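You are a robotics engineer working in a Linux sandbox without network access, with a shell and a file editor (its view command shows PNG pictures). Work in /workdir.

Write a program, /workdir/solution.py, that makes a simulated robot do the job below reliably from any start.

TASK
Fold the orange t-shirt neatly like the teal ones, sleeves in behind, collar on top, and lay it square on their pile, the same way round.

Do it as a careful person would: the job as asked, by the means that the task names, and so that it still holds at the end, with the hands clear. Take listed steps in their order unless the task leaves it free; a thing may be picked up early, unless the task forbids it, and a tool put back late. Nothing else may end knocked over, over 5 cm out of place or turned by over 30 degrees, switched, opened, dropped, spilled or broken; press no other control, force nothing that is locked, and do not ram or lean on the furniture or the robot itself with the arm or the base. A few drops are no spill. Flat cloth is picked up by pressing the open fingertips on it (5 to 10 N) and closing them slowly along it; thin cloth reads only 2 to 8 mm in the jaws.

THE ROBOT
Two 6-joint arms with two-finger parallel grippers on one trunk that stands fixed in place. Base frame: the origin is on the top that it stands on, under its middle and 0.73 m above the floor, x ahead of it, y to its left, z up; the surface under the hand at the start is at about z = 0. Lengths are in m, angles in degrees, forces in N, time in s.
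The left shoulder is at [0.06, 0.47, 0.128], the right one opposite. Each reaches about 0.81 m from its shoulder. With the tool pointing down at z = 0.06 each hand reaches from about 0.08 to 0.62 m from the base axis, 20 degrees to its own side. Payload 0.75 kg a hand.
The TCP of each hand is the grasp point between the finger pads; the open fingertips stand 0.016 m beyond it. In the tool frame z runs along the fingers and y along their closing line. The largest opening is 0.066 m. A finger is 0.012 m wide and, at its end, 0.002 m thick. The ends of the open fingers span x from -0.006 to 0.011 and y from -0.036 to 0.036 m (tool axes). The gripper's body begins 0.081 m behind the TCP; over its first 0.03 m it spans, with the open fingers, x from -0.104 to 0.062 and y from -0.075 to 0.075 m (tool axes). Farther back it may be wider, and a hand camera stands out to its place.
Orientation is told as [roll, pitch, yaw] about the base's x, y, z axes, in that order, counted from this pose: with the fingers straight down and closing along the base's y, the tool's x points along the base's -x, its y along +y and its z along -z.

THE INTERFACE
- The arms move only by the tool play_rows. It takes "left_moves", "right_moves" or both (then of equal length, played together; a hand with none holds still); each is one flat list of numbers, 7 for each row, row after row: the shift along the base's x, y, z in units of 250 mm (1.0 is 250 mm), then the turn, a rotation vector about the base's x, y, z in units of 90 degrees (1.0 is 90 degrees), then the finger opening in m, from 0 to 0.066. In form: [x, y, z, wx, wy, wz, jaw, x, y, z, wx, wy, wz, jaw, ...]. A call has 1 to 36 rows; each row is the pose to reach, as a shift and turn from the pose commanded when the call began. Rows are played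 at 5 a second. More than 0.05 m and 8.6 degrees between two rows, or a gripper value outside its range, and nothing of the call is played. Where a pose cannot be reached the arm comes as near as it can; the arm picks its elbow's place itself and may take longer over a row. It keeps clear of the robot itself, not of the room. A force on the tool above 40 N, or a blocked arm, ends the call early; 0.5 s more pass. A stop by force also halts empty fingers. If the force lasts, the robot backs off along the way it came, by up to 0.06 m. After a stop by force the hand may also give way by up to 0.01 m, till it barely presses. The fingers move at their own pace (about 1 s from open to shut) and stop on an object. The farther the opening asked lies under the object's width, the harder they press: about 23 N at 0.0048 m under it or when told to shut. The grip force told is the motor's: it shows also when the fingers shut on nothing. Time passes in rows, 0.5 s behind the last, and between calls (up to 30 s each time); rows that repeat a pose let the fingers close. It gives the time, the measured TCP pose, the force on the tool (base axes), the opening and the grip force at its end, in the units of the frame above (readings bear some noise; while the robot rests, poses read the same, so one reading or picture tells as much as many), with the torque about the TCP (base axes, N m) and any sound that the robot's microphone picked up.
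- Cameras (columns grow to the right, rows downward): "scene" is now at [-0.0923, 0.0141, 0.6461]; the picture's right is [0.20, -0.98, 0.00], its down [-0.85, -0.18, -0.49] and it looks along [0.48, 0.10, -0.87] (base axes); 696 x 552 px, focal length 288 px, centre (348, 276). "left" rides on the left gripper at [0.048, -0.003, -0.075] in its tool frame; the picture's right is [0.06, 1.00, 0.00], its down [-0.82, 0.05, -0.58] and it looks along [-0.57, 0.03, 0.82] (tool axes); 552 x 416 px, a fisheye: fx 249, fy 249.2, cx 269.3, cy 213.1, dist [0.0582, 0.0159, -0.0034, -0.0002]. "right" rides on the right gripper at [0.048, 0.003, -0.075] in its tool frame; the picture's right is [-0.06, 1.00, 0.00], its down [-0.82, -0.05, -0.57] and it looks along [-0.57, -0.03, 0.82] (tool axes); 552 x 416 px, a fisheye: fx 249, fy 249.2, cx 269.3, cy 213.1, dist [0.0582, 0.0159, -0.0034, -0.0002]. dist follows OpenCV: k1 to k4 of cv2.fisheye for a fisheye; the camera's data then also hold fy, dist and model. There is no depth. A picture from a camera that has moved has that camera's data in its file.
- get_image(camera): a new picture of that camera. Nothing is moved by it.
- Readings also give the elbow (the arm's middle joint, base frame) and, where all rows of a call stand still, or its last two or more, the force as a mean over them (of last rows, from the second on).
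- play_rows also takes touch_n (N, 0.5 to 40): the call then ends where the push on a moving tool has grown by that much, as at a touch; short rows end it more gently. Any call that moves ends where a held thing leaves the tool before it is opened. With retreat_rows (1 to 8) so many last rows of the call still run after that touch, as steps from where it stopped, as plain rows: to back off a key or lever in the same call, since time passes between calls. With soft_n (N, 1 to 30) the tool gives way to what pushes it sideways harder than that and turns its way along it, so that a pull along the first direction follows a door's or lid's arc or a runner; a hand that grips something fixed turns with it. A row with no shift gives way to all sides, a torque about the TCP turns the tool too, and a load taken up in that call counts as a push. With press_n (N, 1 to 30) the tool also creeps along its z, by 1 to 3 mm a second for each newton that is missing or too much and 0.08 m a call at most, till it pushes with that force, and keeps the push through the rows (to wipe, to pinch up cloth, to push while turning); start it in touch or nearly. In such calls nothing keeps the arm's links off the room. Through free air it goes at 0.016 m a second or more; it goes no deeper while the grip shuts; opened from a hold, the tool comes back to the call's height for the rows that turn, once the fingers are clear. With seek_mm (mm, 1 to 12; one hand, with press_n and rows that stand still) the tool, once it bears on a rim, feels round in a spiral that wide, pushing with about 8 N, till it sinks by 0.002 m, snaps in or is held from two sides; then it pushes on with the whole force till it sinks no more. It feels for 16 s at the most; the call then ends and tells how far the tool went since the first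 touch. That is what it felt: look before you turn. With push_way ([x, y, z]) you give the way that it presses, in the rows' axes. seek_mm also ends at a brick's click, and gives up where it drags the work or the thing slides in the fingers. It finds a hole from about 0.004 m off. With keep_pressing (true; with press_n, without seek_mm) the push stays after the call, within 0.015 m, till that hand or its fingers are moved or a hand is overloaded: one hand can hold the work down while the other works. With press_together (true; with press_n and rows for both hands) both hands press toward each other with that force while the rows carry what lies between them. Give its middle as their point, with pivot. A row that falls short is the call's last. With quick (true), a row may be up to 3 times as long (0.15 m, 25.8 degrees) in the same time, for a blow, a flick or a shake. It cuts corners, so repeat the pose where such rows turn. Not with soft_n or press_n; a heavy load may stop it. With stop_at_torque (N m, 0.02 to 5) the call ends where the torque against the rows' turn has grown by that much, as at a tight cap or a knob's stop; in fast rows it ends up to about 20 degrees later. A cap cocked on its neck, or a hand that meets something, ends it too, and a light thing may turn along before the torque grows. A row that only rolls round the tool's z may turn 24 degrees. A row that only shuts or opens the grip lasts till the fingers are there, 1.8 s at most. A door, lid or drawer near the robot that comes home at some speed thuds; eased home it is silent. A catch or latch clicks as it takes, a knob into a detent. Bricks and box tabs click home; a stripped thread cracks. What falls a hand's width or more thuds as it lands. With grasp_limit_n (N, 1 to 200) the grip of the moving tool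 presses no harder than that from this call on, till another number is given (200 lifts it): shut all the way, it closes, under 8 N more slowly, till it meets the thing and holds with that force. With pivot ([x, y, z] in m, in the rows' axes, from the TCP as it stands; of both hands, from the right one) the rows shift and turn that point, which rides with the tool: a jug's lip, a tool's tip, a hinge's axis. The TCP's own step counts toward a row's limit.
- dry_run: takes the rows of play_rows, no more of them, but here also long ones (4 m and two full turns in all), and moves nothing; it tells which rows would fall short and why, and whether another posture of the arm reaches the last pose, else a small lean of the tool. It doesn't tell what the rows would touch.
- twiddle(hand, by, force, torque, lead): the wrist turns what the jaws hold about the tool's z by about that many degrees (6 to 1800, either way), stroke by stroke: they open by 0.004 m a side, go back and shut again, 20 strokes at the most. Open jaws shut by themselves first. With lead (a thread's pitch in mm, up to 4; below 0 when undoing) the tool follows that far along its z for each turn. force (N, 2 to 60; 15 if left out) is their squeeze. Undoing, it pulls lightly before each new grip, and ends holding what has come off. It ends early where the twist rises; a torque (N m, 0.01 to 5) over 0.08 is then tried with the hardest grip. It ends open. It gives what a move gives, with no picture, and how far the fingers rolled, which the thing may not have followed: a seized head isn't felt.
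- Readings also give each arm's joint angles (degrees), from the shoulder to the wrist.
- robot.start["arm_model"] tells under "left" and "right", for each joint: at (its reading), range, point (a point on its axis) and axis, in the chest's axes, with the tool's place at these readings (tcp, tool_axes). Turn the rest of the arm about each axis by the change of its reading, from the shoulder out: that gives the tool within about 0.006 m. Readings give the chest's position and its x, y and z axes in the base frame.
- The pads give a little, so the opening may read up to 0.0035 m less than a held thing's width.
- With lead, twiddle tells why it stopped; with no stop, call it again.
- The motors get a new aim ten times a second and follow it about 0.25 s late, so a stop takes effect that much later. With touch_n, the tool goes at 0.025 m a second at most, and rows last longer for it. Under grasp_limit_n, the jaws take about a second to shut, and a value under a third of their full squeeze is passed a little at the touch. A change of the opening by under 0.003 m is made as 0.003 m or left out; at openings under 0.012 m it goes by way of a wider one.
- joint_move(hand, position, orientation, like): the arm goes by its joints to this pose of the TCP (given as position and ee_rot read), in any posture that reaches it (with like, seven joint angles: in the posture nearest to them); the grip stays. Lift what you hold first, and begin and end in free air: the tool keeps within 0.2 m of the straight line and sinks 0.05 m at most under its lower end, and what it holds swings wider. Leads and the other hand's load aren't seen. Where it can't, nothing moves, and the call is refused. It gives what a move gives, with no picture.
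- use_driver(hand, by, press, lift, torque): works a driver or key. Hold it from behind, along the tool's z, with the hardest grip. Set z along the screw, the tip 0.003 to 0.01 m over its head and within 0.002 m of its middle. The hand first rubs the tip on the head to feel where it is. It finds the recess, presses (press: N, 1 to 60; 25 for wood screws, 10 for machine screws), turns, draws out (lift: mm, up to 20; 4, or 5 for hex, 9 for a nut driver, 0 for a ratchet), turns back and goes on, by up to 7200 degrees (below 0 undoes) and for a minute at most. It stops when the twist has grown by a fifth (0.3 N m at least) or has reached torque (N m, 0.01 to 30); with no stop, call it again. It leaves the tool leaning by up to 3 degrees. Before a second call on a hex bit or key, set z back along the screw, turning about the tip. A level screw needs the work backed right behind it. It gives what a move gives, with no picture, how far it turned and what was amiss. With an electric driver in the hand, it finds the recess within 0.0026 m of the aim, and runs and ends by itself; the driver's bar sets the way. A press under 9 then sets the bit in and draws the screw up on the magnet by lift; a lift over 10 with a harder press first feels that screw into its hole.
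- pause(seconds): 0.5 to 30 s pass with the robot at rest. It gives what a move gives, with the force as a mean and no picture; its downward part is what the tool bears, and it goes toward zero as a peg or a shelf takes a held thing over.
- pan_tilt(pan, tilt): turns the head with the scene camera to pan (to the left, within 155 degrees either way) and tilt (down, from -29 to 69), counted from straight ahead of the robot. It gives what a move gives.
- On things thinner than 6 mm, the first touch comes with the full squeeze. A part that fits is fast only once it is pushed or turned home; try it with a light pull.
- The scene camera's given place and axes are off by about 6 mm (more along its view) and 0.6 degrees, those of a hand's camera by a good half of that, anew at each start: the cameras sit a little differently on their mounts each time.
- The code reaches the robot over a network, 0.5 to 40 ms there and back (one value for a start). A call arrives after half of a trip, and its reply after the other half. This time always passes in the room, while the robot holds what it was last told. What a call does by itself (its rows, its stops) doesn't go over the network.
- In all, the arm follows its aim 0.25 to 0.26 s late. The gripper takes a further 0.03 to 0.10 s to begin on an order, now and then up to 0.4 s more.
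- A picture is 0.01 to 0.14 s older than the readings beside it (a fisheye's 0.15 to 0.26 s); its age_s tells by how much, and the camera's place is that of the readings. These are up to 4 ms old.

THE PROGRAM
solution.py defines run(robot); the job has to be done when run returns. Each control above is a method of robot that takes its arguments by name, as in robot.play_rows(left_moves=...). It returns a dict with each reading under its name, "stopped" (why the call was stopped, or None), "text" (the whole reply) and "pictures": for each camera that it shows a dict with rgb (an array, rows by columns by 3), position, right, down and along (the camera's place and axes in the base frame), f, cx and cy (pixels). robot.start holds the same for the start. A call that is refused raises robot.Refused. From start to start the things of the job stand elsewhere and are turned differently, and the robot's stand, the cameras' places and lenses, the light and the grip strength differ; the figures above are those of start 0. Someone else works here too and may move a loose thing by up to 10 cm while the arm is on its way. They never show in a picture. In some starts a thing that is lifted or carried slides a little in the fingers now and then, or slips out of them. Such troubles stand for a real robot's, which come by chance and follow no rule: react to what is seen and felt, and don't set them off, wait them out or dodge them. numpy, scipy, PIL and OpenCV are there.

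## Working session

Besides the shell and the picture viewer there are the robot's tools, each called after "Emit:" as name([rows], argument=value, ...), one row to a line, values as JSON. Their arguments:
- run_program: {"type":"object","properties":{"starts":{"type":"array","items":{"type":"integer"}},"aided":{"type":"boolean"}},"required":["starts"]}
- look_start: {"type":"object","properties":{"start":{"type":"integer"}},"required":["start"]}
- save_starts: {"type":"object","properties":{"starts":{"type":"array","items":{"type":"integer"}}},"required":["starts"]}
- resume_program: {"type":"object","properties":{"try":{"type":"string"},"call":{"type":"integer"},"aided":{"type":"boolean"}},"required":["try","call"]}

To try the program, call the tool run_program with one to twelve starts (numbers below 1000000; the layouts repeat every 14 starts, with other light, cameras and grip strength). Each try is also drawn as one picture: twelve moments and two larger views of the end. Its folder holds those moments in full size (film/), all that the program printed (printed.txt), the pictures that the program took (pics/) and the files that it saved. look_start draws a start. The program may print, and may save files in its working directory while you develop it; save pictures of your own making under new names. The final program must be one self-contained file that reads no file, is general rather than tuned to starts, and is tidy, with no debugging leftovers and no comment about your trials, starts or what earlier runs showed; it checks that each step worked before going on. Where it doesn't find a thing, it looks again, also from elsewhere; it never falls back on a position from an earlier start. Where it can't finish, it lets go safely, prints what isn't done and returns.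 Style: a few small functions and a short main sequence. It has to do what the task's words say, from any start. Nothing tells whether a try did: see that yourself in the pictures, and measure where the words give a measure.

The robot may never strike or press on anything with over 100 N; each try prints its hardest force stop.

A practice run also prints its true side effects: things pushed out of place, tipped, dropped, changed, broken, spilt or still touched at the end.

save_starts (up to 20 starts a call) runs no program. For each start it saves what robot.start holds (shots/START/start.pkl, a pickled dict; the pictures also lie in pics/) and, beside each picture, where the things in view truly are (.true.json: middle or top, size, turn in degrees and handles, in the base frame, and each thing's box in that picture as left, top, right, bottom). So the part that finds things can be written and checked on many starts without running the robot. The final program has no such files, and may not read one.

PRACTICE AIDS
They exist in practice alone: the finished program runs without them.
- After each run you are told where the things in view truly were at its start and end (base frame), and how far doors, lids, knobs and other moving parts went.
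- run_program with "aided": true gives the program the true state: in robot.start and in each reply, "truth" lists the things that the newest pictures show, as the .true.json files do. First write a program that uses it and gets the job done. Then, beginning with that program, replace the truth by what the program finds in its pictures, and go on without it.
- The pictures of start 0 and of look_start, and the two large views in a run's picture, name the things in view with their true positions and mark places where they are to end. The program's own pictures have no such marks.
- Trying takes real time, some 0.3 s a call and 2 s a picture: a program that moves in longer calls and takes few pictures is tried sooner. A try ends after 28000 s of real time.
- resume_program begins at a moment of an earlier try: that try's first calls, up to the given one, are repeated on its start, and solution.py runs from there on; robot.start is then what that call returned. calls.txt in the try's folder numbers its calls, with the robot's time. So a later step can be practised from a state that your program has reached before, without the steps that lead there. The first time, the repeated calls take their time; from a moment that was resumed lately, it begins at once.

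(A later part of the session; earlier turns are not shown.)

```bash
cd /workdir && cat dev/arms.py
```

```text
HANDS = ("left", "right")
SIDE = {"left": 1, "right": -1}
TIP = np.array([0, 0, -0.016])
LOG = open('log.txt', 'w')
def log(*a): print(*a, file=LOG, flush=True)
def mm(x): return np.round(np.array(x) * 1e3).astype(int).tolist()


class Slip(Trouble):
    """The cloth left a hand."""


def reachable(hand, tip, turn):
    """The given turn of the hand, leaned outward as little as the arm's length needs."""
    shoulder = np.array([0.06, 0.47 * SIDE[hand], 0.128])
    axis = np.cross([0, 0, -1.0], tip - shoulder)
    for lean in np.radians(np.arange(0, 70, 0.5)):
        leaned = Rot.from_rotvec(axis / np.linalg.norm(axis) * lean) * turn
        d = tip + leaned.apply([0, 0, 0.216]) - shoulder
        span = np.linalg.norm(d)
        rise = np.arcsin(d[2] / span) - np.arccos(min(span / 0.606, 1))
        forearm = np.r_[d[:2] / np.hypot(*d[:2]) * np.cos(rise), np.sin(rise)]
        if span < 0.594 and forearm @ leaned.apply([0, 0, -1]) > np.cos(np.radians(120)):
            return leaned
    raise Trouble(f"the {hand} hand cannot reach {np.round(tip, 2)}")


class Arms:
    """Moves the hands through poses (fingertip place, turn, opening) given in the scene camera's map."""

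    def __init__(self, robot):
        self.robot, self.state = robot, robot.start
        self.error = {h: np.zeros(3) for h in HANDS}
        self.aim = {h: self.read(h) for h in HANDS}

    def read(self, hand):
        turn = rot(*self.state[hand + "_ee_rot"])
        return self.state[hand + "_position"] + turn.apply(TIP), turn, self.gap(hand)

    def gap(self, hand):
        return self.state[hand + "_finger_gap"]

    def picture(self, camera):
        self.seen = self.robot.get_image(camera=camera)
        self.shots = getattr(self, 'shots', 0) + (camera == 'scene')  # dev
        return self.seen["pictures"][camera]

    def show(s, tag, hs=HANDS):
        r = s.state
        for h in hs:
            log(f"{tag} t={r['t']} {h[0]} tip={mm(s.read(h)[0])} aim={mm(s.aim[h][0])} rot={r[h+'_ee_rot']} F={r[h+'_ft_force']} gap={r[h+'_finger_gap']} gf={r[h+'_grasp_force']}")

    def rows(self, hand, path):
        tip, turn, _ = self.aim[hand]
        tcp = tip - turn.apply(TIP)
        return [float(x) for p, r, jaw in path for x in
                (*(p - r.apply(TIP) - tcp) / 0.25, *(r * turn.inv()).as_rotvec() / (np.pi / 2), min(jaw, 0.066))]

    def play(self, paths):
        """Plays the paths row by row; returns why they were cut short, or None."""
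        for i in range(0, len(next(iter(paths.values()))), 36):
            part = {h: path[i:i + 36] for h, path in paths.items()}
            self.state = self.robot.play_rows(**{h + "_moves": self.rows(h, p) for h, p in part.items()})
            text = self.state["text"]
            cut = self.state["stopped"] or ("out of reach" if "out of reach" in text else None)
            ex = [l for l in text.split('\n') if not l.startswith(('left_','right_','chest','head','t:')) and 'joints allow' not in l]
            if ex or cut: log('   !!', self.state['t'], cut, ex)
            for h, p in part.items():
                self.aim[h] = (*self.read(h)[:2], p[-1][2]) if cut else p[-1]
            if cut:
                return cut
        return None

    def paths(self, poses, step, spin):
        paths, last = {h: [] for h in poses[0]}, {h: self.aim[h] for h in poses[0]}
        for pose in poses:
            goal = {h: (p - self.error[h], reachable(h, p - self.error[h], r), jaw) for h, (p, r, jaw) in pose.items()}
            turns = {h: (goal[h][1] * last[h][1].inv()).as_rotvec() for h in goal}
            count = max(max(np.linalg.norm(goal[h][0] - last[h][0]) / step,
                            np.degrees(np.linalg.norm(turns[h])) / spin) for h in goal)
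            for t in np.linspace(0, 1, int(count) + 2)[1:]:
                for h in goal:
                    (p0, r0, j0), (p1, _, j1) = last[h], goal[h]
                    paths[h].append((p0 + t * (p1 - p0), Rot.from_rotvec(t * turns[h]) * r0, j0 + t * (j1 - j0)))
            last = goal
        return paths

    def go(self, *poses, step=0.047, spin=8.3):
        """Moves through the poses, each a dict by hand."""
        cut = self.play(self.paths(poses, step, spin))
        if cut:
            raise Trouble(cut)

    def align(self, hand, colour, points, z):
        """Measures with the hand's camera how far the hand is from where the readings place it."""
        pic = self.picture(hand)
        found = hand_error(pic, self.read(hand)[0], colour, points, z)
        if found: log('  align', hand, np.round(found[0][:3]*1e3,1), np.round(np.degrees(found[0][3:]),1), np.round(found[1]*1e3,1), found[2])
        good = found is not None and found[1][0] < 0.003 and np.hypot(*found[0][:2]) < 0.04
        if good:
            self.error[hand][:2] = found[0][:2]
        else: log('  ALIGN FAILED')
        return good

    def press(self, pose, force):
        """Sets the open fingertips down and corrects the depth till they bear with about that force."""
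        self.go(lifted(pose, 0.022), pose, step=0.016)
        for _ in range(2):
            self.show('press', pose)
            excess = {h: self.state[h + "_ft_force"][2] - force for h in pose}
            if all(-3.5 < e < 7 for e in excess.values()):
                break
            pose = {h: (p + [0, 0, np.clip(excess[h] / 900, -0.007, 0.005)], r, j) for h, (p, r, j) in pose.items()}
            self.go(pose)
        return pose

    def shut(self, hands):
        """Closes the fingers slowly along the cloth and eases the pressure as they meet."""
        openings = np.arange(self.aim[hands[0]][2] - 0.007, 0.0135, -0.007)
        plan = [(-0.0012 * (1 - i % 2), jaw) for i, jaw in enumerate(openings)] + [(0.0015 * i, 0) for i in range(1, 6)]
        return self.play({h: [(self.aim[h][0] + [0, 0, dz], self.aim[h][1], jaw) for dz, jaw in plan] for h in hands})

    def pinch(self, pose, thickness):
        """Pinches the cloth with each hand, again where the jaws hold less than that thickness."""
        for _ in range(3):
            pose = self.press(pose, 12)
            cut = self.shut(list(pose))
            self.show('shut', pose)
            pose = {h: (p - [0, 0, 0.002], r, j) for h, (p, r, j) in pose.items() if cut or self.gap(h) < thickness}
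            if not pose:
                return
        if cut or min(map(self.gap, pose)) < 0.0015:
            raise Trouble("the fingers did not get hold of the cloth")

    def park(self, *via):
        self.go(*via, {h: (np.array([0.38, 0.25 * SIDE[h], 0.21]), rot(0, 0, 0), 0.05) for h in (via[0] if via else HANDS)})


def lifted(pose, dz, jaw=None):
    return {h: (p + [0, 0, dz], r, j if jaw is None else jaw) for h, (p, r, j) in pose.items()}
```

```bash
cd /workdir && cat dev/steps.py
```

```text
FLAT, STRIP, PACKET = ("orange", 0.002, 0.005), ("orange", 0.002, 0.01), ("orange", 0.004, 0.025)
PILE, LAID = ("teal", 0.02, 0.036), ("orange", 0.046, 0.066)


def tlog(arms):
    for t in arms.seen.get('truth', []):
        if 'orange' in t['name']: log('   truth orange', mm(t['centre']), 'corners', mm(t['corners']), 'own', mm(t['own_corners']), 'neck', mm(t['neck']), 'top', t['top_z'])
        elif 'teal' in t['name']: log('   truth teal', mm(t['centre']), t['yaw'])


def see(arms, thing, tag='', near=0):
    points = outline(arms.picture("scene"), *thing)
    b = box(points, near)
    log('see', tag, thing[0], arms.state['t'], mm(b[0].origin), round(b[0].yaw, 1), mm(b[1:]), 'fill', round(area(points) / b[1] / b[2], 3), 'notch', mm(notch(points, b[0])), mm(notch(points, b[0].moved(0, 0, 180))))
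    tlog(arms); log('   pic', tag, arms.shots)
    return (points, *b)


def fold_side(arms, side, width, first, taper):
    points, frame, length, _ = see(arms, FLAT, 'side')
    right, left = sides(frame.local(points), 0.03 - length / 2, 0.2 - length / 2 if first else length / 2 - 0.08)
    if first:
        arms.body = left - right
        v = (left + right) / 2 + side * (width / 2 + 0.002)
    else:
        v = (left - width + right + arms.body / 2 - width / 2) / 2
        log('  line by width', mm(left - width), 'by body', mm(right + arms.body / 2 - width / 2))
    line = frame.moved(-length / 2, v - side * taper, side * np.degrees(taper / (length - 0.065)))
    far, near = HANDS[::side]
    drag = max(0.005, 0.105 - side * line.point(length / 2, 0)[1]) if first else 0.005

    def pose(out, z, jaw=0, roll=0, taut=0.004):
        return {far: (line.point(length - 0.065 + taut, side * out, z), rot(0, 0, line.yaw) * rot(-side * roll, 0, 0) * rot(0, -35, 0), jaw),
                near: (line.point(0.05 - taut, side * out, z), rot(0, 0, line.yaw) * rot(0, 15, 0), jaw)}

    hover = pose(0, 0.05, 0.048, taut=0)
    aside = {far: lifted(hover, 0.06)[far], near: (line.point(0.07, -side * 0.21, 0.11), *hover[near][1:])}
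    arms.go(aside, hover)
    for hand in HANDS:
        arms.align(hand, "orange", points, 0.003 if first else 0.005)
    arms.pinch(pose(0, -0.009, 0.048, taut=0), 0.0028)
    arms.go(pose(-0.02, 0.035), pose(-0.085, 0.135, roll=7), pose(-0.135, 0.178, roll=10),
            pose(-0.09, 0.125, roll=10), pose(-0.045, 0.06, roll=7), pose(-0.005, 0.025), pose(drag, 0.015), step=0.028)
    arms.show('down')
    arms.go(pose(drag, 0.015, 0.03))
    up = pose(drag - 0.015, 0.08, 0.03)
    arms.park(up, lifted(aside, 0.03))


def abreast(frame, u, z, jaw=0, pitch=0, half=0.064, lean=27):
    """Both hands side by side across the frame, closing along its length."""
    return {h: (frame.point(u, s * half, z), rot(0, 0, frame.yaw) * rot(0, pitch, 0) * rot(-s * lean, 0, 0) * rot(0, 0, -s * 90), jaw)
            for h, s in SIDE.items()}


def fold_half(arms, R, H, D):
    points, frame, length, _ = see(arms, STRIP, 'strip')
    ridge = frame.moved(length / 2 - R, 0)
    arms.go(abreast(ridge, 0, 0.13, 0.05, half=0.11), abreast(ridge, 0, 0.055, 0.05))
    for hand in HANDS:
        arms.align(hand, "orange", points, 0.007)
    arms.pinch(abreast(ridge, 0, -0.007, 0.05), 0.005)
    k = dict(half=0.065)
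    end = 0.14 - ridge.origin[0]
    arms.go(abreast(ridge, 0.03, 0.06, **k), abreast(ridge, D - 0.04, H - 0.02, pitch=-5, **k), abreast(ridge, D, H, pitch=-10, **k),
            abreast(ridge, end + 0.13, H, pitch=-10, **k), abreast(ridge, end + 0.06, 0.085, pitch=-5, **k), abreast(ridge, end + 0.015, 0.04, **k), abreast(ridge, end, 0.022, **k), step=0.03)
    arms.show('down')
    arms.go(abreast(ridge, end, 0.022, 0.03, **k))
    arms.park(abreast(ridge, end + 0.02, 0.1, 0.03), abreast(ridge, end + 0.13, 0.17, 0.04, half=0.12))


def turn_packet(arms, goal, sense):
    for attempt in range(4):
        points = see(arms, PACKET, 'packet', goal.yaw)[0]
        frame = folded(points)[0] if attempt or not sense else box(points, 0)[0]
        turn, miss = wrap(goal.yaw - frame.yaw), goal.local(frame.origin)
        log('  twist', round(turn, 1), mm(miss))
        if abs(turn) < 10 and -0.015 < miss[0] < 0.05 and abs(miss[1]) < 0.03:
            return
        big = abs(turn) > 90
        if big and sense > 0: turn %= 360
        turn *= 1.03
        via = np.array([0.26, -0.17]) if big else (frame.origin + goal.origin) / 2
        first = (-45 if turn > 0 else 135) if big else wrap(frame.yaw - 180)

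        def pose(t, z):
            place = (1 - t) ** 2 * frame.origin + 2 * t * (1 - t) * via + t ** 2 * goal.origin
            return {"right": (np.r_[place, z], rot(0, 0, first + t * turn), 0.066)}

        arms.go(pose(0, 0.14), pose(0, 0.07))
        arms.align("right", "orange", points, 0.016)
        z = arms.press(pose(0, -0.001), 12)["right"][0][2]
        arms.go(*[pose(t, z) for t in np.linspace(0, 1, 9 if big else 4)[1:]], step=0.02, spin=7.6)
        arms.show('turned', ["right"])
        arms.park(pose(1, 0.08), pose(0.75, 0.15))
    raise Trouble("the packet would not turn")


def push_pile(arms, hand, thing, points, frames, lean, heights):
    way = np.sign(frames[0].local(frames[-1].origin)[1])
    length = np.linalg.norm(frames[-1].origin - frames[0].origin)
    bend = np.gradient(np.radians([f.yaw for f in frames]), length / (len(frames) - 1))
    offsets, heights = np.clip(way * 0.006 * bend, -0.03, 0.03), np.linspace(*heights, len(frames))
    log('  push', hand, 'u', mm(offsets), 'yaws', [round(f.yaw) for f in frames], 'from', mm(frames[0].origin), 'goal', mm(frames[-1].origin))

    def pose(i, back, z=None):
        frame, v = frames[i], -way * (0.09 + back)
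        u = next(u for u in np.arange(offsets[i], 0.1, 0.002) if np.hypot(*(frame.point(u, v)[:2] - [0.06, 0.47])) > 0.198)
        turn = reachable(hand, frame.point(u, v), rot(0, 0, frame.yaw) * rot(way * lean, 0, 0) * rot(0, 0, way * 90))
        rise = 0.033 * abs(turn.apply([0, 1, 0])[2])
        return {hand: (frame.point(u, v, rise + (heights[i] if z is None else z)), turn, 0.066)}

    arms.go(pose(0, 0.04, 0.16), pose(0, 0.04, 0.09))
    arms.align(hand, thing[0], points, thing[2] - 0.008)
    arms.go(pose(0, 0.04, 0.02), pose(0, 0.04, -0.002), step=0.024)
    arms.show('low', [hand])
    arms.go(pose(0, 0.03), *[pose(i, 0) for i in range(len(frames) // 2)], step=0.021)
    arms.show('pushing', [hand])
    arms.go(*[pose(i, 0) for i in range(len(frames) // 2, len(frames))], step=0.021)
    arms.show('pushed', [hand])
    arms.park(pose(-1, 0.025, 0.02), pose(-1, 0.04, 0.14))


def transfer(arms, H, pitch):
    _, pile, pl, pw = see(arms, PILE, 'work', 30)
    points, K, L, W = see(arms, PACKET, 'staged', 30)
    uv = K.local(points)
    edges = [uv[np.abs(uv[:, 1] - v) < 0.008, 0].max() for v in (0.064, -0.064)]
    e = np.mean(edges) - 0.002
    log('  edges', mm(edges), 'packet in pile frame', mm(pile.local(K.origin)), round(K.yaw - pile.yaw, 1))
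    T = PILE_TOP
    arms.go(abreast(K, e, 0.15, 0.066, half=0.11), abreast(K, e, 0.075, 0.066))
    for hand in HANDS: arms.align(hand, "orange", points, 0.014)
    arms.pinch(abreast(K, e, -0.007, 0.066), 0.0045)
    def P(f, u, z, jaw=0, p=0): return abreast(f, u, z, jaw, p, half=0.065)
    arms.go(P(K, e - 0.004, 0.05), P(K, e + 0.01, 0.08), P(pile, -0.13, H, p=pitch), P(pile, -0.03, H, p=pitch), step=0.025)
    arms.picture('scene'); tlog(arms); log('   pic', 'drag', arms.shots)
    arms.go(P(pile, 0.02, H, p=pitch), P(pile, 0.06, (H + T + 0.025) / 2, p=pitch), P(pile, e - 0.02, T + 0.025, p=pitch), step=0.025)
    arms.show('laid')
    _, F, l, w = see(arms, LAID, 'held', 30)
    du, dv = pile.local(F.origin)
    log('  offset', mm([du, dv]), round(F.yaw - pile.yaw, 1))
    u = e - 0.02 + np.clip(0.005 - du, 0, 0.04)
    arms.go(P(pile, u, T + 0.02, p=pitch), P(pile, u, T + 0.02, 0.035, pitch), step=0.02)
    arms.park(P(pile, u + 0.01, T + 0.08, 0.035, pitch), abreast(pile, 0.0, 0.19, 0.04, half=0.12))
    return pile


def layout(robot):
    c = [t for t in robot.start['truth'] if 'teal' in t['name']][0]['centre']
    T = [(311,426),(305,400),(283,381),(388,432),(268,300),(330,392),(298,426),(286,418),(354,435),(312,388),(342,417),(365,432),(311,400),(356,444)]
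    return int(np.argmin([np.hypot(a - c[0] * 1e3, b - c[1] * 1e3) for a, b in T]))


def run(robot):
    arms = Arms(robot); k = layout(robot)
    R, H, D = 0.214, (0.13, 0.11)[k // 2 % 2], 0.2
    HT = (0.11, 0.085)[k % 2]
    W, taper = 0.172, 0.008
    sense = (1, -1)[k % 3 == 0]
    log(k, R, H, D, HT, W, taper, sense)
    try:
        robot.pan_tilt(pan=14, tilt=60)
        arms.park()
        see(arms, PILE, 'home')
        fold_side(arms, 1, W, True, taper)
        fold_side(arms, -1, W, False, taper * 1.25)
        fold_half(arms, R, H, D)
        work = Frame([0.38, 0.0], 30)
        turn_packet(arms, work.moved(-0.3, 0, 180), sense)
        points, home, _, _ = see(arms, PILE, 'push')
        push_pile(arms, "left", PILE, points, route(home, work), 8, (0.005, 0.005))
        pile = see(arms, PILE, 'arrived', 30)[1]
        turn_packet(arms, pile.moved(-0.3, 0, 180), 0)
        pile = transfer(arms, HT, 5)
        points, top, _, _ = see(arms, LAID, 'laid', 30)
        arms.go({"left": (pile.point(-0.11, 0, 0.2), rot(0, 0, pile.yaw), 0.066)}); arms.picture("left"); arms.park()  # dev
        offset = (*top.local(pile.origin), pile.yaw - top.yaw)
        frames = route(pile, home, 17)
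        frames = frames[:1 + int(np.argmin([abs(f.origin[1] - 0.17) for f in frames]))]
        push_pile(arms, "right", LAID, points, frames, 20, (0.012, 0.012))
        points, top, _, _ = see(arms, LAID, 'mid', frames[-1].yaw)
        push_pile(arms, "left", LAID, points, route(top.moved(*offset), home, 9), 16, (0.016, 0.008))
        see(arms, LAID, 'end', home.yaw)
    except (Trouble, robot.Refused) as e:
        log('TROUBLE', e); print('TROUBLE', e)
```

```bash
cd /workdir && cat dev/fake.py dev/stages.py dev/ev.py dev/close.py; ls runs runs/016* | head -80
```

```text
import pickle,json,sys,os,numpy as np,cv2
sys.path.insert(0,'/workdir/dev')
from ik import ik,rot,Rot
src=open('/workdir/solution.py').read()
os.chdir('/tmp')
class Fake:
    class Refused(Exception): pass
    def __init__(s,k):
        s.start=pickle.load(open(f'/workdir/shots/{k}/start.pkl','rb')); s.start['truth']=json.load(open(f'/workdir/shots/{k}/pics/000_scene.true.json'))['things']; s.t=0
        s.st=dict(s.start); s.P={h:(np.array(s.start[h+'_position']),rot(*s.start[h+'_ee_rot'])) for h in ('left','right')}; s.st['truth']=[]
    def pts(s,h,p,R):
        B=np.array([[x,y,z] for x in np.linspace(-0.104,0.075,6) for y in np.linspace(-0.075,0.075,5) for z in (-0.081,-0.111)]+[[0,0,-0.15],[0,0,-0.2]])
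        return p+R.apply(B*[-1,1,-1])
    def play_rows(s,**k):
        hs=[h for h in ('left','right') if h+'_moves' in k]; M={h:np.array(k[h+'_moves']).reshape(-1,7) for h in hs}; n=len(M[hs[0]]); P0=dict(s.P); bad={}
        assert n<=36
        for i in range(n):
            for h in hs:
                m=M[h][i]; p=P0[h][0]+m[:3]*.25; R=Rot.from_rotvec(m[3:6]*np.pi/2)*P0[h][1]
                a=np.degrees((R*s.P[h][1].inv()).magnitude()); b=np.linalg.norm(p-s.P[h][0]); s.P[h]=(p,R)
                if a>8.6 or b>0.05: bad['long'+h]=(i,round(a,1),round(b,4))
                q=ik(h,p,R)
                if q['L']>0.598 or abs(q['q7'])>168 or q['q6']>123 or q['q6']<12 or abs(q['q5'])>100 or q['q4']>150: bad['ik'+h]=(i,p.round(2).tolist(),{a:round(float(b),2) for a,b in q.items()})
                if np.hypot(p[0]-0.06,abs(p[1])-0.47)<0.185: bad['base'+h]=(i,p.round(3).tolist())
                B=s.pts(h,p,R); dm=np.hypot(B[:,0],B[:,1]).min()
                if dm<0.04: bad['mast'+h]=(i,round(dm,3))
                s.st[h+'_position']=p.tolist(); s.st[h+'_ee_rot']=R.as_euler('xyz',degrees=True).tolist(); s.st[h+'_finger_gap']=max(m[6],0.007); s.st[h+'_ft_force']=[0,0,10]
            a,b=[s.pts(h,*s.P[h]) for h in ('left','right')]; d=np.linalg.norm(a[:,None]-b[None],axis=-1).min()
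            if d<0.028 and d<bad.get('hands',(0,1))[1]: bad['hands']=(i,round(d,3))
        if bad: print('  t',round(s.t,1),[f.name for f in __import__('traceback').extract_stack()[2:-3]],bad)
        s.t+=n*.2+.5; s.st['t']=round(s.t,1)
        return s.st
    def get_image(s,camera): return dict(pictures=s.start['pictures'])
    def pan_tilt(s,**k): return s.st
def poly(F,P):
    P=np.array([F.point(u,v)[:2] for u,v in P]); Q=np.roll(P,-1,0)
    return np.vstack([np.linspace(a,b,int(np.linalg.norm(a-b)/0.002),endpoint=False) for a,b in zip(P,Q)])
def shape(L,vl,vr):
    def half(v): return [(-L/2,v),(L/2-0.025,v),(L/2,0.055)] if v<0.12 else [(-L/2,v),(0.05,v),(0.03,0.21),(0.12,0.25),(L/2-0.025,0.093),(L/2,0.055)]
    return half(vl)+[(L/2-0.018,0)]+[(u,-v) for u,v in half(vr)[::-1]]
if __name__=='__main__':
  for k in map(int,sys.argv[1:]):
    G={};exec(src,G);f=Fake(k);Fr=G['Frame']; T=f.start['truth']; t=max(T[1:3],key=lambda t:t['centre'][2])
    W=dict(teal=poly(Fr(t['centre'][:2],t['yaw']+90),shape(.215,.092,.092)),orange=poly(Fr([0.285,T[0]['centre'][1]],1.9),shape(.45,.166,.166)))
    G['outline']=lambda pic,c,lo,hi:W[c]
    G['hand_error']=lambda *a:(np.zeros(6),np.zeros(2),100)
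    def hook(name,after):
        g=G[name]
        def w(*a,**kw):
            r=g(*a,**kw); after(*a,**kw); return r
        G[name]=w
    hook('fold_side',lambda a,s,w,first,*_:W.update(orange=poly(Fr([0.285,0.02],1.9),shape(.45,.092,.166 if first else .092))))
    hook('fold_half',lambda *a:W.update(orange=poly(Fr([0.25,0.02],1.9),shape(.23,.097,.097))))
    tp=G['turn_packet']
    def tp2(a,g,*r):
        pk=a.park
        def park(*v): pk(*v); W.update(orange=poly(g,shape(.23,.097,.097)))
        a.park=park; tp(a,g,*r); a.park=pk
    G['turn_packet']=tp2
    hook('push_pile',lambda a,h,c,p,f,*e:W.update({c[0]:poly(f[-1].moved(0,0,180),shape(.215,.092,.092))}))
    hook('transfer',lambda *a:W.update(orange=W['teal']))
    G['run'](f);print(k,f.t); os.system('grep -E "^work|TROUBLE|  push " log.txt; head -1 log.txt')
import sys; sys.path.insert(0,'/workdir/dev')
from view import *
import re
def crop(path,c,z,half=0.17,res=0.0015): return top(load(path),c[0]-half,c[0]+half,c[1]-half,c[1]+half,z,res)
def pic_of(r,L,tag,i=0):
    m=re.findall(r'   pic '+tag+r' (\d+)',L); P=pics(r,'scene')
    return P[int(m[i])] if m else None
if __name__=='__main__':
    n=int(sys.argv[1]); a,b=int(sys.argv[2]),int(sys.argv[3]); ims=[];lab=[]
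    for r in runs(n)[a:b]:
        k=r.split('start')[1]; L=open(r+'/log.txt').read()
        def c(tag,i=0):
            m=re.findall(r'see '+tag+r' \w+ [\d.]+ \[(-?\d+), (-?\d+)\]',L); return np.array(m[i],float)/1e3 if m else np.array([0.3,0.1])
        for tag,cc,z,h,res in (('strip',c('strip'),0.008,0.25,0.0022),('packet',c('packet'),0.015,0.17,0.0015),('staged',c('staged'),0.015,0.17,0.0015),('drag',c('work')-[0.07,0.04],0.05,0.25,0.0022),('laid',c('work'),0.055,0.17,0.0015),('end',c('end'),0.055,0.17,0.0015)):
            p=pic_of(r,L,tag)
            ims.append(crop(p,cc,z,h,res) if p else np.zeros((9,9,3),'u1')); lab.append(k+':'+tag)
    sheet(ims,6,labels=lab,out=sys.argv[4] if len(sys.argv)>4 else '/tmp/a.png')
import sys,re; sys.path.insert(0,'/workdir/dev')
from view import *
from see import *
def truths(L,tag):
    m=re.search(r'see '+tag+r' .*\n((?:   truth.*\n)+)',L)
    if not m: return None
    o=re.search(r'truth orange (\[.*?\]) corners (\[\[.*?\]\]) own (\[\[.*?\]\]) neck (\[.*?\]) top ([\d.]+)',m[1])
    t=[(np.array(eval(a))/1e3,float(b)) for a,b in re.findall(r'truth teal (\[.*?\]) ([-\d.]+)',m[1])]
    t.sort(key=lambda x:-x[0][2])
    return [np.array(eval(x))/1e3 for x in o.groups()[:4]]+[float(o[5])],[Frame(c[:2],y-90) for c,y in t]
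if __name__=='__main__':
  for r in runs(int(sys.argv[1])):
    L=open(r+'/log.txt').read(); k=r.split('start')[1]
    for tag in sys.argv[2:]:
        T=truths(L,tag)
        if not T: continue
        (c,cor,own,neck,topz),teal=T; F=teal[0]
        m=lambda x:np.round(F.local(x)*1e3).astype(int).tolist()
        s=re.search(r'see '+tag+r' \w+ [\d.]+ (\[.*?\]) (\S+) (\[.*?\])',L)
        print(k,tag,'c',m(c),'corners',m(cor),'neck',m(neck),'top',topz,'| seen',m(np.array(eval(s[1]))/1e3),round(float(s[2])-F.yaw,1),s[3],'| slab2',m(teal[-1].origin),teal[-1].yaw-F.yaw)
import sys,re; sys.path.insert(0,'/workdir/dev')
from view import *
from see import Frame
from ev import truths
def rect(p,F,z,half=0.16,res=0.001):
    g=np.arange(half,-half,-res); U,V=np.meshgrid(g,g,indexing='ij')
    P=np.stack([U,V],-1)@F.axes.T+F.origin
    u,v=project(p,np.dstack([P,np.full_like(U,z)]))
    return cv2.remap(p['rgb'],u.astype('f4'),v.astype('f4'),cv2.INTER_CUBIC)
if __name__=='__main__':
  ims=[];lab=[]
  for r in runs(int(sys.argv[1])):
    L=open(r+'/log.txt').read(); T=truths(L,'laid')
    if not T: continue
    (c,cor,own,neck,topz),teal=T; F=teal[0]
    n=int(re.search(r'pic laid (\d+)',L)[1]); s=pics(r,'scene')[n]
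    h=[p for p in pics(r,'left') if p>s][0]
    im=rect(load(h),F,0.057); ims.append(im); lab.append(r.split('start')[1])
    m=lambda x:np.round(F.local(x)*1e3).astype(int).tolist()
    print(lab[-1],'c',m(c),'corners',m(cor),'hem',m(own[:2]),'neck',m(neck),round(neck[2]*1e3),'top',topz,'slab2',m(teal[-1].origin))
  sheet(ims,4,labels=lab)
runs:
002_start4
003_start0
004_start0
004_start8
005_start0
005_start1
005_start2
005_start3
005_start5
005_start6
006_start0
006_start1
006_start10
006_start2
006_start3
006_start5
006_start6
006_start7
006_start8
006_start9
007_start0
007_start1
007_start10
007_start2
007_start3
007_start5
007_start6
007_start7
007_start8
007_start9
008_start0
008_start1
008_start10
008_start2
008_start3
008_start5
008_start6
008_start7
008_start8
008_start9
010_start0
010_start1
010_start10
010_start11
010_start2
010_start3
010_start4
010_start5
010_start6
010_start7
010_start8
010_start9
011_start4
012_start0
012_start1
012_start10
012_start11
012_start2
012_start3
012_start4
012_start5
012_start6
012_start7
012_start8
012_start9
013_start4
014_start42
014_start43
014_start44
014_start45
014_start46
014_start47
014_start48
014_start49
014_start50
014_start53
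014_start54
014_start55
015_start56
```

```bash
cd /workdir && python3 dev/close.py 16; cp /tmp/a.png /tmp/c.png; python3 dev/stages.py 16 0 6 /tmp/a.png; python3 dev/stages.py 16 6 12 /tmp/b.png; cat dev/view.py; cat runs/016_start72/log.txt | cut -c1-260
```

```text
64 c [11, 6] corners [[108, 97], [-106, 90], [-84, -98], [117, -73]] hem [[-69, -45], [-77, 22]] neck [-105, 0] 43 top 0.07 slab2 [6, 9]
65 c [12, 3] corners [[103, 96], [-94, 97], [-80, -104], [118, -72]] hem [[-66, -30], [-72, 15]] neck [-101, -18] 43 top 0.072 slab2 [4, 9]
66 c [14, -3] corners [[108, 87], [-101, 96], [-85, -92], [120, -76]] hem [[-59, -58], [-79, -15]] neck [-103, 16] 43 top 0.072 slab2 [5, 8]
68 c [16, 11] corners [[119, 89], [-83, 112], [-80, -95], [96, -82]] hem [[-87, -30], [-82, 23]] neck [-93, 36] 52 top 0.07 slab2 [4, 9]
69 c [-7, 12] corners [[91, 95], [-110, 112], [-120, -76], [92, -77]] hem [[-94, -24], [-90, 54]] neck [-121, 3] 30 top 0.072 slab2 [-6, 8]
70 c [8, 0] corners [[95, 84], [-111, 68], [-88, -90], [106, -70]] hem [[-88, -14], [-96, 23]] neck [-104, -2] 50 top 0.076 slab2 [3, 10]
71 c [-25, 18] corners [[74, 110], [-139, 96], [-134, -80], [83, -61]] hem [[-97, -35], [-92, 57]] neck [-127, -1] 12 top 0.073 slab2 [-13, 7]
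72 c [12, 0] corners [[99, 104], [-100, 91], [-84, -117], [124, -83]] hem [[-62, -30], [-58, 30]] neck [-106, -33] 43 top 0.07 slab2 [2, 9]
73 c [-10, -16] corners [[68, 82], [-152, 35], [-95, -137], [106, -73]] hem [[-66, -29], [13, 76]] neck [-120, -53] 11 top 0.091 slab2 [-5, 8]
74 c [13, -2] corners [[106, 89], [-80, 100], [-76, -114], [112, -83]] hem [[-84, -36], [-95, 11]] neck [-92, 10] 54 top 0.073 slab2 [6, 8]
import cv2,numpy as np,json,glob,sys,os
def load(path):
    p={k:(np.array(v) if isinstance(v,list) else v) for k,v in json.load(open(path[:-4]+'.json')).items()}
    p['rgb']=cv2.imread(path)[:,:,::-1].copy(); return p
def project(p,P):
    d=P-p['position']
    x,y,z=d@p['right'],d@p['down'],d@p['along']
    if p.get('model')=='fisheye':
        r=np.hypot(x,y)+1e-9;th=np.arctan2(r,z);k=p['dist']
        td=th*(1+k[0]*th**2+k[1]*th**4+k[2]*th**6+k[3]*th**8)
        return p['cx']+p['f']*td*x/r,p['cy']+p['fy']*td*y/r
    return p['cx']+p['f']*x/z,p['cy']+p['f']*y/z
def top(p,x0,x1,y0,y1,z,res=0.001):
    xs=x1-res*np.arange(round((x1-x0)/res));ys=y1-res*np.arange(round((y1-y0)/res))
    X,Y=np.meshgrid(xs,ys,indexing='ij')
    u,v=project(p,np.stack([X,Y,np.full_like(X,z)],-1))
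    return cv2.remap(p['rgb'],u.astype('f4'),v.astype('f4'),cv2.INTER_CUBIC)
def sheet(ims,n,out='/tmp/a.png',labels=None):
    h=max(i.shape[0] for i in ims);w=max(i.shape[1] for i in ims)
    S=np.zeros((h*((len(ims)+n-1)//n),w*n,3),'u1')
    for k,i in enumerate(ims):
        S[k//n*h:k//n*h+i.shape[0],k%n*w:k%n*w+i.shape[1]]=i
        if labels: cv2.putText(S,str(labels[k]),(k%n*w+4,k//n*h+16),0,0.55,(255,255,0),2)
    cv2.imwrite(out,S[:,:,::-1])
def pics(run,cam): return sorted(glob.glob(f'{run}/pics/*_{cam}.png'))
def runs(n): return sorted(glob.glob(f'/workdir/runs/{n:03d}_*'),key=lambda s:int(s.split('start')[-1].split('_')[0]))
def small(i,f): return cv2.resize(i,None,fx=f,fy=f,interpolation=cv2.INTER_AREA)
2 0.214 0.11 0.2 0.11 0.172 0.008 1
see home teal 2.4 [277, 372] -6.2 [212, 182] fill 0.938 notch -2 7
   truth orange [291, 0, 2] corners [[397, 256, 3], [54, 159, 2], [65, -174, 2], [415, -248, 3]] own [[54, 159, 2], [65, -174, 2], [415, -248, 3], [397, 256, 3]] neck [494, 7, 2] top 0.008
   truth teal [283, 381, 31] 84.0
   truth teal [285, 383, 10] 81.0
   pic home 1
see side orange 2.4 [273, -5] 1.9 [446, 333] fill 1.065 notch 12 1
   truth orange [291, 0, 2] corners [[397, 256, 3], [54, 159, 2], [65, -174, 2], [415, -248, 3]] own [[54, 159, 2], [65, -174, 2], [415, -248, 3], [397, 256, 3]] neck [494, 7, 2] top 0.008
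   truth teal [283, 381, 31] 84.0
   truth teal [285, 383, 10] 81.0
   pic side 2
  align left [-0.6 -0.4 -0.3] [-0.8  0.4  0.9] [0.5 0.7] 178
  align right [-5.7 -3.9  0.7] [-2.1 -0.4 -4.7] [0.6 0.9] 166
press t=7.2 l tip=[431, 88, 7] aim=[428, 89, -9] rot=[-0.7, -36.4, 2.6] F=[-2.1, 0.0, 12.2] gap=0.047 gf=0.1
press t=7.2 r tip=[102, 75, -3] aim=[103, 75, -9] rot=[0.5, 14.1, 3.0] F=[0.7, 3.2, 5.0] gap=0.0475 gf=0.1
press t=8.0 l tip=[431, 88, 6] aim=[428, 89, -9] rot=[-0.6, -36.5, 2.5] F=[-1.2, 0.9, 12.3] gap=0.0473 gf=0.2
press t=8.0 r tip=[102, 76, -3] aim=[103, 75, -16] rot=[1.0, 14.4, 2.9] F=[1.4, 6.3, 15.9] gap=0.0475 gf=0.7
shut t=10.3 l tip=[430, 88, 6] aim=[428, 89, -1] rot=[-0.5, -36.1, 2.3] F=[-0.2, -0.1, 8.4] gap=0.0037 gf=24.4
shut t=10.3 r tip=[102, 75, -3] aim=[103, 75, -8] rot=[1.0, 14.7, 3.1] F=[-1.3, -3.0, 6.5] gap=0.0037 gf=10.9
down t=14.8 l tip=[428, 114, 9] aim=[431, 114, 15] rot=[0.7, -35.0, 2.3] F=[3.7, -8.5, 0.8] gap=0.0037 gf=24.7
down t=14.8 r tip=[100, 94, 16] aim=[98, 99, 15] rot=[-0.2, 14.4, 2.6] F=[-2.7, -14.9, -1.6] gap=0.0035 gf=10.0
see side orange 19.3 [274, -5] 1.5 [441, 247] fill 1.028 notch -18 -2
   truth orange [294, 7, 5] corners [[483, 126, 17], [63, 115, 14], [67, -131, 4], [419, -201, 2]] own [[66, 44, 1], [67, -131, 4], [419, -201, 2], [382, 8, 1]] neck [488, 52, 2] top 0.022
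   truth teal [283, 381, 31] 84.0
   truth teal [285, 383, 10] 81.0
   pic side 3
  line by width -48 by body -44
  align left [-6.2 12.7  5. ] [ 2.6 -1.6  0.3] [0.8 1.1] 175
  align right [ 5.1 -1.3 -3.9] [ 1.4 -0.7 -5.3] [0.6 0.8] 180
press t=23.9 r tip=[427, -45, 8] aim=[426, -46, -9] rot=[1.0, -36.4, 0.0] F=[0.5, 1.3, 12.0] gap=0.0475 gf=0.6
press t=23.9 l tip=[110, -60, 1] aim=[111, -60, -9] rot=[-0.7, 14.1, 0.0] F=[0.3, -3.3, 6.9] gap=0.0475 gf=0.1
press t=24.6 r tip=[427, -45, 8] aim=[426, -46, -9] rot=[1.0, -36.5, 0.1] F=[-0.5, 0.3, 13.5] gap=0.0475 gf=0.7
press t=24.6 l tip=[110, -62, 0] aim=[111, -60, -15] rot=[-1.3, 14.2, 0.0] F=[1.6, -3.1, 13.3] gap=0.0475 gf=0.1
shut t=27.0 r tip=[427, -46, 7] aim=[426, -46, -1] rot=[0.7, -36.2, 0.3] F=[0.8, -1.5, 6.8] gap=0.003 gf=31.8
shut t=27.0 l tip=[111, -60, 1] aim=[111, -60, -7] rot=[-0.9, 14.1, 0.2] F=[-0.1, 2.6, 6.5] gap=0.0037 gf=12.4
down t=31.4 l tip=[108, -60, 16] aim=[107, -65, 15] rot=[0.3, 14.0, 0.4] F=[-1.4, 13.4, -0.5] gap=0.0035 gf=11.6
down t=31.4 r tip=[425, -48, 8] aim=[430, -51, 15] rot=[-0.4, -35.0, 1.1] F=[3.4, 9.9, 2.9] gap=0.003 gf=31.7
see strip orange 35.6 [265, 15] 4.2 [427, 186] fill 0.967 notch 15 1
   truth orange [289, 20, 7] corners [[468, 126, 9], [54, 90, 13], [70, -80, 14], [466, -65, 1]] own [[63, 20, 2], [71, -22, 1], [411, 46, 10], [380, 6, 1]] neck [477, 44, 2] top 0.026
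   truth teal [283, 381, 31] 84.0
   truth teal [285, 383, 10] 81.0
   pic strip 4
  align left [11.7  6.9 13.7] [ 1.5  2.9 -0. ] [0.9 1.6] 97
  align right [6.  2.  7.4] [-1.7  3.4 -4. ] [1.  1.6] 109
press t=41.2 l tip=[250, 69, 9] aim=[248, 72, -7] rot=[-0.2, -28.8, -86.1] F=[0.2, 2.4, 13.0] gap=0.05 gf=0.0
press t=41.2 r tip=[264, -50, 5] aim=[263, -51, -7] rot=[0.5, -28.1, 94.6] F=[-0.7, -0.2, 10.1] gap=0.0483 gf=0.0
shut t=43.7 l tip=[249, 71, 8] aim=[248, 72, 1] rot=[-0.8, -28.1, -85.4] F=[-0.3, -0.1, 6.4] gap=0.0065 gf=13.8
shut t=43.7 r tip=[263, -51, 5] aim=[263, -51, 1] rot=[1.2, -27.7, 93.5] F=[1.0, 3.2, 4.5] gap=0.005 gf=32.1
down t=49.0 l tip=[126, 65, 31] aim=[124, 64, 22] rot=[-0.9, -27.8, -85.8] F=[0.9, -1.7, 3.3] gap=0.0063 gf=13.7
down t=49.0 r tip=[139, -63, 32] aim=[139, -61, 22] rot=[0.7, -27.7, 94.2] F=[1.6, 1.2, 2.3] gap=0.0045 gf=32.6
see packet orange 59.2 [213, 11] -174.6 [231, 196] fill 0.934 notch -1 10
   truth orange [206, 15, 14] corners [[323, 124, 8], [103, 96, 30], [129, -87, 10], [325, -75, 9]] own [[174, 31, 1], [186, -11, 1], [272, 38, 6], [252, -11, 1]] neck [336, 41, 2] top 0.038
   truth teal [283, 381, 31] 84.0
   truth teal [285, 383, 10] 81.0
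   pic packet 5
  twist -155.4 [-161, -93]
  align right [-12.5 -13.2   4.8] [ 2.5 -1.5 -3.5] [1.1 1.6] 176
press t=63.4 r tip=[222, 24, 7] aim=[225, 24, -1] rot=[0.7, -0.8, -44.9] F=[0.2, 1.0, 6.2] gap=0.064 gf=0.4
press t=64.1 r tip=[223, 26, 6] aim=[225, 24, -7] rot=[1.1, -0.6, -44.8] F=[-0.1, 2.4, 12.2] gap=0.0643 gf=0.6
turned t=71.0 r tip=[140, -132, 5] aim=[133, -137, -7] rot=[-0.2, -0.3, 164.6] F=[5.4, 3.8, 13.6] gap=0.066 gf=0.1
see packet orange 76.6 [113, -134] -161.9 [241, 192] fill 0.943 notch 9 -1
   truth orange [141, -123, 13] corners [[196, -7, 13], [8, -59, 1], [56, -257, 9], [260, -179, 27]] own [[174, -132, 1], [154, -93, 1], [81, -161, 5], [89, -107, 1]] neck [22, -179, 2] top 0.04
   truth teal [283, 381, 31] 84.0
   truth teal [285, 383, 10] 81.0
   pic packet 6
  twist 11.9 [-2, -17]
  align right [ 8.7 -3.4  3.6] [ 0.6  4.1 -4.6] [1.4 2.2] 155
press t=80.8 r tip=[106, -131, 8] aim=[104, -130, -1] rot=[0.8, -0.6, 18.1] F=[0.2, 2.0, 4.1] gap=0.064 gf=0.0
press t=81.6 r tip=[105, -129, 4] aim=[104, -130, -8] rot=[1.2, -0.8, 18.1] F=[0.8, 0.0, 10.0] gap=0.0638 gf=0.0
turned t=82.7 r tip=[110, -140, 3] aim=[111, -147, -8] rot=[1.6, -0.9, 29.9] F=[-0.7, 8.7, 11.1] gap=0.064 gf=0.0
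see packet orange 85.9 [117, -147] -151.8 [241, 190] fill 0.952 notch 8 -2
   truth orange [143, -133, 13] corners [[177, -7, 13], [-3, -98, 1], [82, -280, 9], [270, -167, 27]] own [[179, -134, 1], [152, -98, 1], [90, -181, 7], [91, -129, 1]] neck [37, -211, 2] top 0.039
   truth teal [283, 381, 31] 84.0
   truth teal [285, 383, 10] 81.0
   pic packet 7
  twist 1.8 [2, -4]
see push teal 85.9 [277, 372] -6.3 [212, 182] fill 0.938 notch -2 7
   truth orange [143, -133, 13] corners [[177, -7, 13], [-3, -98, 1], [82, -280, 9], [270, -167, 27]] own [[179, -134, 1], [152, -98, 1], [90, -181, 7], [91, -129, 1]] neck [37, -211, 2] top 0.039
   truth teal [283, 381, 31] 84.0
   truth teal [285, 383, 10] 81.0
   pic push 8
  push left u [-16, -15, -14, -13, -12, -10, -9, -8, -8, -7, -6, -6, -5] yaws [-6, -1, 3, 7, 11, 14, 17, 20, 22, 25, 27, 28, 30] from [277, 372] goal [380, 0]
  align left [-7.7 -6.6  0.1] [-0.  -0.1  0.2] [0.8 1.3] 83
low t=91.0 l tip=[284, 511, 8] aim=[283, 510, -2] rot=[-1.0, -8.7, -96.2] F=[1.2, 0.3, 3.6] gap=0.065 gf=0.0
pushing t=94.1 l tip=[260, 306, 10] aim=[266, 303, 5] rot=[-1.4, -8.4, -75.8] F=[-3.9, 4.1, 1.7] gap=0.065 gf=0.0
pushed t=97.4 l tip=[337, 88, 8] aim=[338, 82, 5] rot=[-0.8, -8.0, -59.8] F=[-5.4, 9.1, 2.0] gap=0.065 gf=0.0
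see arrived teal 100.3 [391, 7] 33.1 [213, 185] fill 0.922 notch -1 8
   truth orange [143, -133, 13] corners [[177, -7, 13], [-3, -98, 1], [82, -280, 9], [270, -167, 27]] own [[179, -134, 1], [152, -98, 1], [90, -181, 7], [91, -129, 1]] neck [37, -211, 2] top 0.039
   truth teal [400, 10, 31] 123.0
   truth teal [397, 19, 10] 123.0
   pic arrived 9
see packet orange 100.3 [117, -147] -151.9 [242, 191] fill 0.948 notch 9 -2
   truth orange [143, -133, 13] corners [[177, -7, 13], [-3, -98, 1], [82, -280, 9], [270, -167, 27]] own [[179, -134, 1], [152, -98, 1], [90, -181, 7], [91, -129, 1]] neck [37, -211, 2] top 0.039
   truth teal [400, 10, 31] 123.0
   truth teal [397, 19, 10] 123.0
   pic packet 10
  twist 5.0 [14, -20]
see work teal 100.3 [391, 7] 33.1 [213, 185] fill 0.922 notch -1 8
   truth orange [143, -133, 13] corners [[177, -7, 13], [-3, -98, 1], [82, -280, 9], [270, -167, 27]] own [[179, -134, 1], [152, -98, 1], [90, -181, 7], [91, -129, 1]] neck [37, -211, 2] top 0.039
   truth teal [400, 10, 31] 123.0
   truth teal [397, 19, 10] 123.0
   pic work 11
see staged orange 100.3 [116, -147] 28.1 [242, 191] fill 0.949 notch -2 9
   truth orange [143, -133, 13] corners [[177, -7, 13], [-3, -98, 1], [82, -280, 9], [270, -167, 27]] own [[179, -134, 1], [152, -98, 1], [90, -181, 7], [91, -129, 1]] neck [37, -211, 2] top 0.039
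   truth teal [400, 10, 31] 123.0
   truth teal [397, 19, 10] 123.0
   pic staged 12
  edges [119, 120] packet in pile frame [-314, 20] -5.0
  align left [-4.4  6.8 -0.2] [2.1 5.8 1.5] [1.  1.9] 95
  align right [-6.5  1.2  4. ] [-5.9  3.  -4. ] [1.1 2.2] 128
press t=106.5 l tip=[196, -45, 10] aim=[194, -42, -7] rot=[-1.6, -28.9, -61.1] F=[1.1, -0.9, 11.0] gap=0.0648 gf=0.0
press t=106.5 r tip=[257, -149, 7] aim=[257, -150, -7] rot=[0.9, -28.1, 117.8] F=[0.1, -1.0, 13.5] gap=0.0658 gf=1.4
shut t=109.5 l tip=[193, -46, 10] aim=[194, -42, 1] rot=[-1.5, -28.7, -61.6] F=[-1.5, 0.7, 9.3] gap=0.008 gf=13.6
shut t=109.5 r tip=[256, -148, 8] aim=[257, -150, 1] rot=[1.0, -28.2, 117.3] F=[-1.0, 0.7, 10.0] gap=0.0073 gf=19.3
   truth orange [315, -50, 51] corners [[314, 70, 100], [180, -31, 8], [303, -195, 6], [419, -81, 105]] own [[311, -78, 1], [275, -42, 1], [285, -95, 13], [261, -43, 11]] neck [244, -134, 2] top 0.132
   truth teal [400, 10, 31] 123.0
   truth teal [397, 19, 10] 123.0
   pic drag 13
laid t=114.1 l tip=[435, 110, 68] aim=[441, 108, 67] rot=[-6.9, -26.5, -54.2] F=[-7.0, 3.3, 0.4] gap=0.0075 gf=11.7
laid t=114.1 r tip=[507, 5, 64] aim=[515, 5, 67] rot=[-18.4, -31.2, 133.4] F=[-14.0, -8.5, -1.4] gap=0.0067 gf=17.2
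see held orange 114.1 [381, -2] 35.5 [234, 202] fill 0.888 notch 0 0
   truth orange [406, 14, 54] corners [[415, 143, 68], [263, 32, 48], [388, -135, 39], [527, -8, 60]] own [[361, -50, 51], [332, 3, 50], [366, -37, 55], [339, 13, 50]] neck [324, -76, 43] top 0.086
   truth teal [400, 10, 31] 123.0
   truth teal [397, 19, 10] 123.0
   pic held 14
  offset [-13, -2] 2.3
see laid orange 120.4 [387, 2] 37.8 [242, 200] fill 0.915 notch 2 6
   truth orange [410, 16, 52] corners [[427, 151, 49], [266, 32, 48], [393, -134, 37], [549, 8, 60]] own [[364, -49, 51], [335, 4, 50], [369, -36, 55], [342, 14, 50]] neck [329, -75, 43] top 0.07
   truth teal [400, 10, 31] 123.0
   truth teal [397, 19, 10] 123.0
   pic laid 15
  push right u [-6, -6, -6, -7, -7, -8, -9, -9] yaws [33, 32, 30, 29, 27, 25, 23, 21] from [391, 7] goal [311, 159]
  align right [-15.2  12.8   6.4] [-0.5  1.3 -1. ] [1.3 2.8] 90
low t=130.2 r tip=[470, -119, 4] aim=[472, -118, -2] rot=[1.5, -20.4, 122.9] F=[2.5, 2.0, 2.0] gap=0.0648 gf=0.2
pushing t=132.7 r tip=[403, -32, 4] aim=[406, -25, 12] rot=[3.1, -19.9, 118.0] F=[-1.2, -3.0, -0.5] gap=0.0648 gf=0.1
pushed t=134.8 r tip=[353, 52, 16] aim=[351, 59, 12] rot=[1.2, -20.0, 110.9] F=[-6.6, -12.0, 2.9] gap=0.0648 gf=0.0
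see mid orange 139.5 [329, 140] 17.4 [242, 197] fill 0.911 notch 0 3
   truth orange [353, 152, 52] corners [[413, 274, 49], [222, 215, 48], [278, 21, 51], [482, 100, 59]] own [[288, 106, 51], [278, 165, 50], [297, 117, 55], [288, 173, 50]] neck [247, 93, 43] top 0.071
   truth teal [342, 146, 31] 104.0
   truth teal [339, 141, 10] 107.0
   pic mid 16
  push left u [16, 13, 6, -1, -8, -15, -23, -30, -30] yaws [13, 17, 20, 21, 19, 16, 11, 3, -6] from [334, 144] goal [277, 372]
  align left [ -7.1 -10.5   6.2] [ 2.1 -0.3  3.6] [0.8 1.4] 74
low t=144.7 l tip=[385, 32, 5] aim=[386, 31, -1] rot=[-2.7, -12.7, 103.0] F=[2.2, -3.6, 2.5] gap=0.066 gf=0.0
pushing t=147.0 l tip=[341, 156, 5] aim=[344, 155, 13] rot=[0.2, -19.3, 109.9] F=[6.8, -8.9, -1.0] gap=0.066 gf=0.1
pushed t=149.5 l tip=[243, 296, 10] aim=[244, 297, 8] rot=[0.2, -17.8, 83.8] F=[3.8, -6.1, -1.1] gap=0.066 gf=0.1
see end orange 153.0 [267, 388] -4.4 [237, 189] fill 0.929 notch 1 6
   truth orange [289, 394, 52] corners [[192, 502, 47], [164, 307, 55], [388, 295, 59], [392, 483, 49]] own [[212, 376, 51], [225, 435, 51], [224, 383, 55], [238, 438, 51]] neck [169, 384, 43] top 0.071
   truth teal [278, 390, 31] 82.0
   truth teal [273, 398, 10] 83.0
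   pic end 17
```

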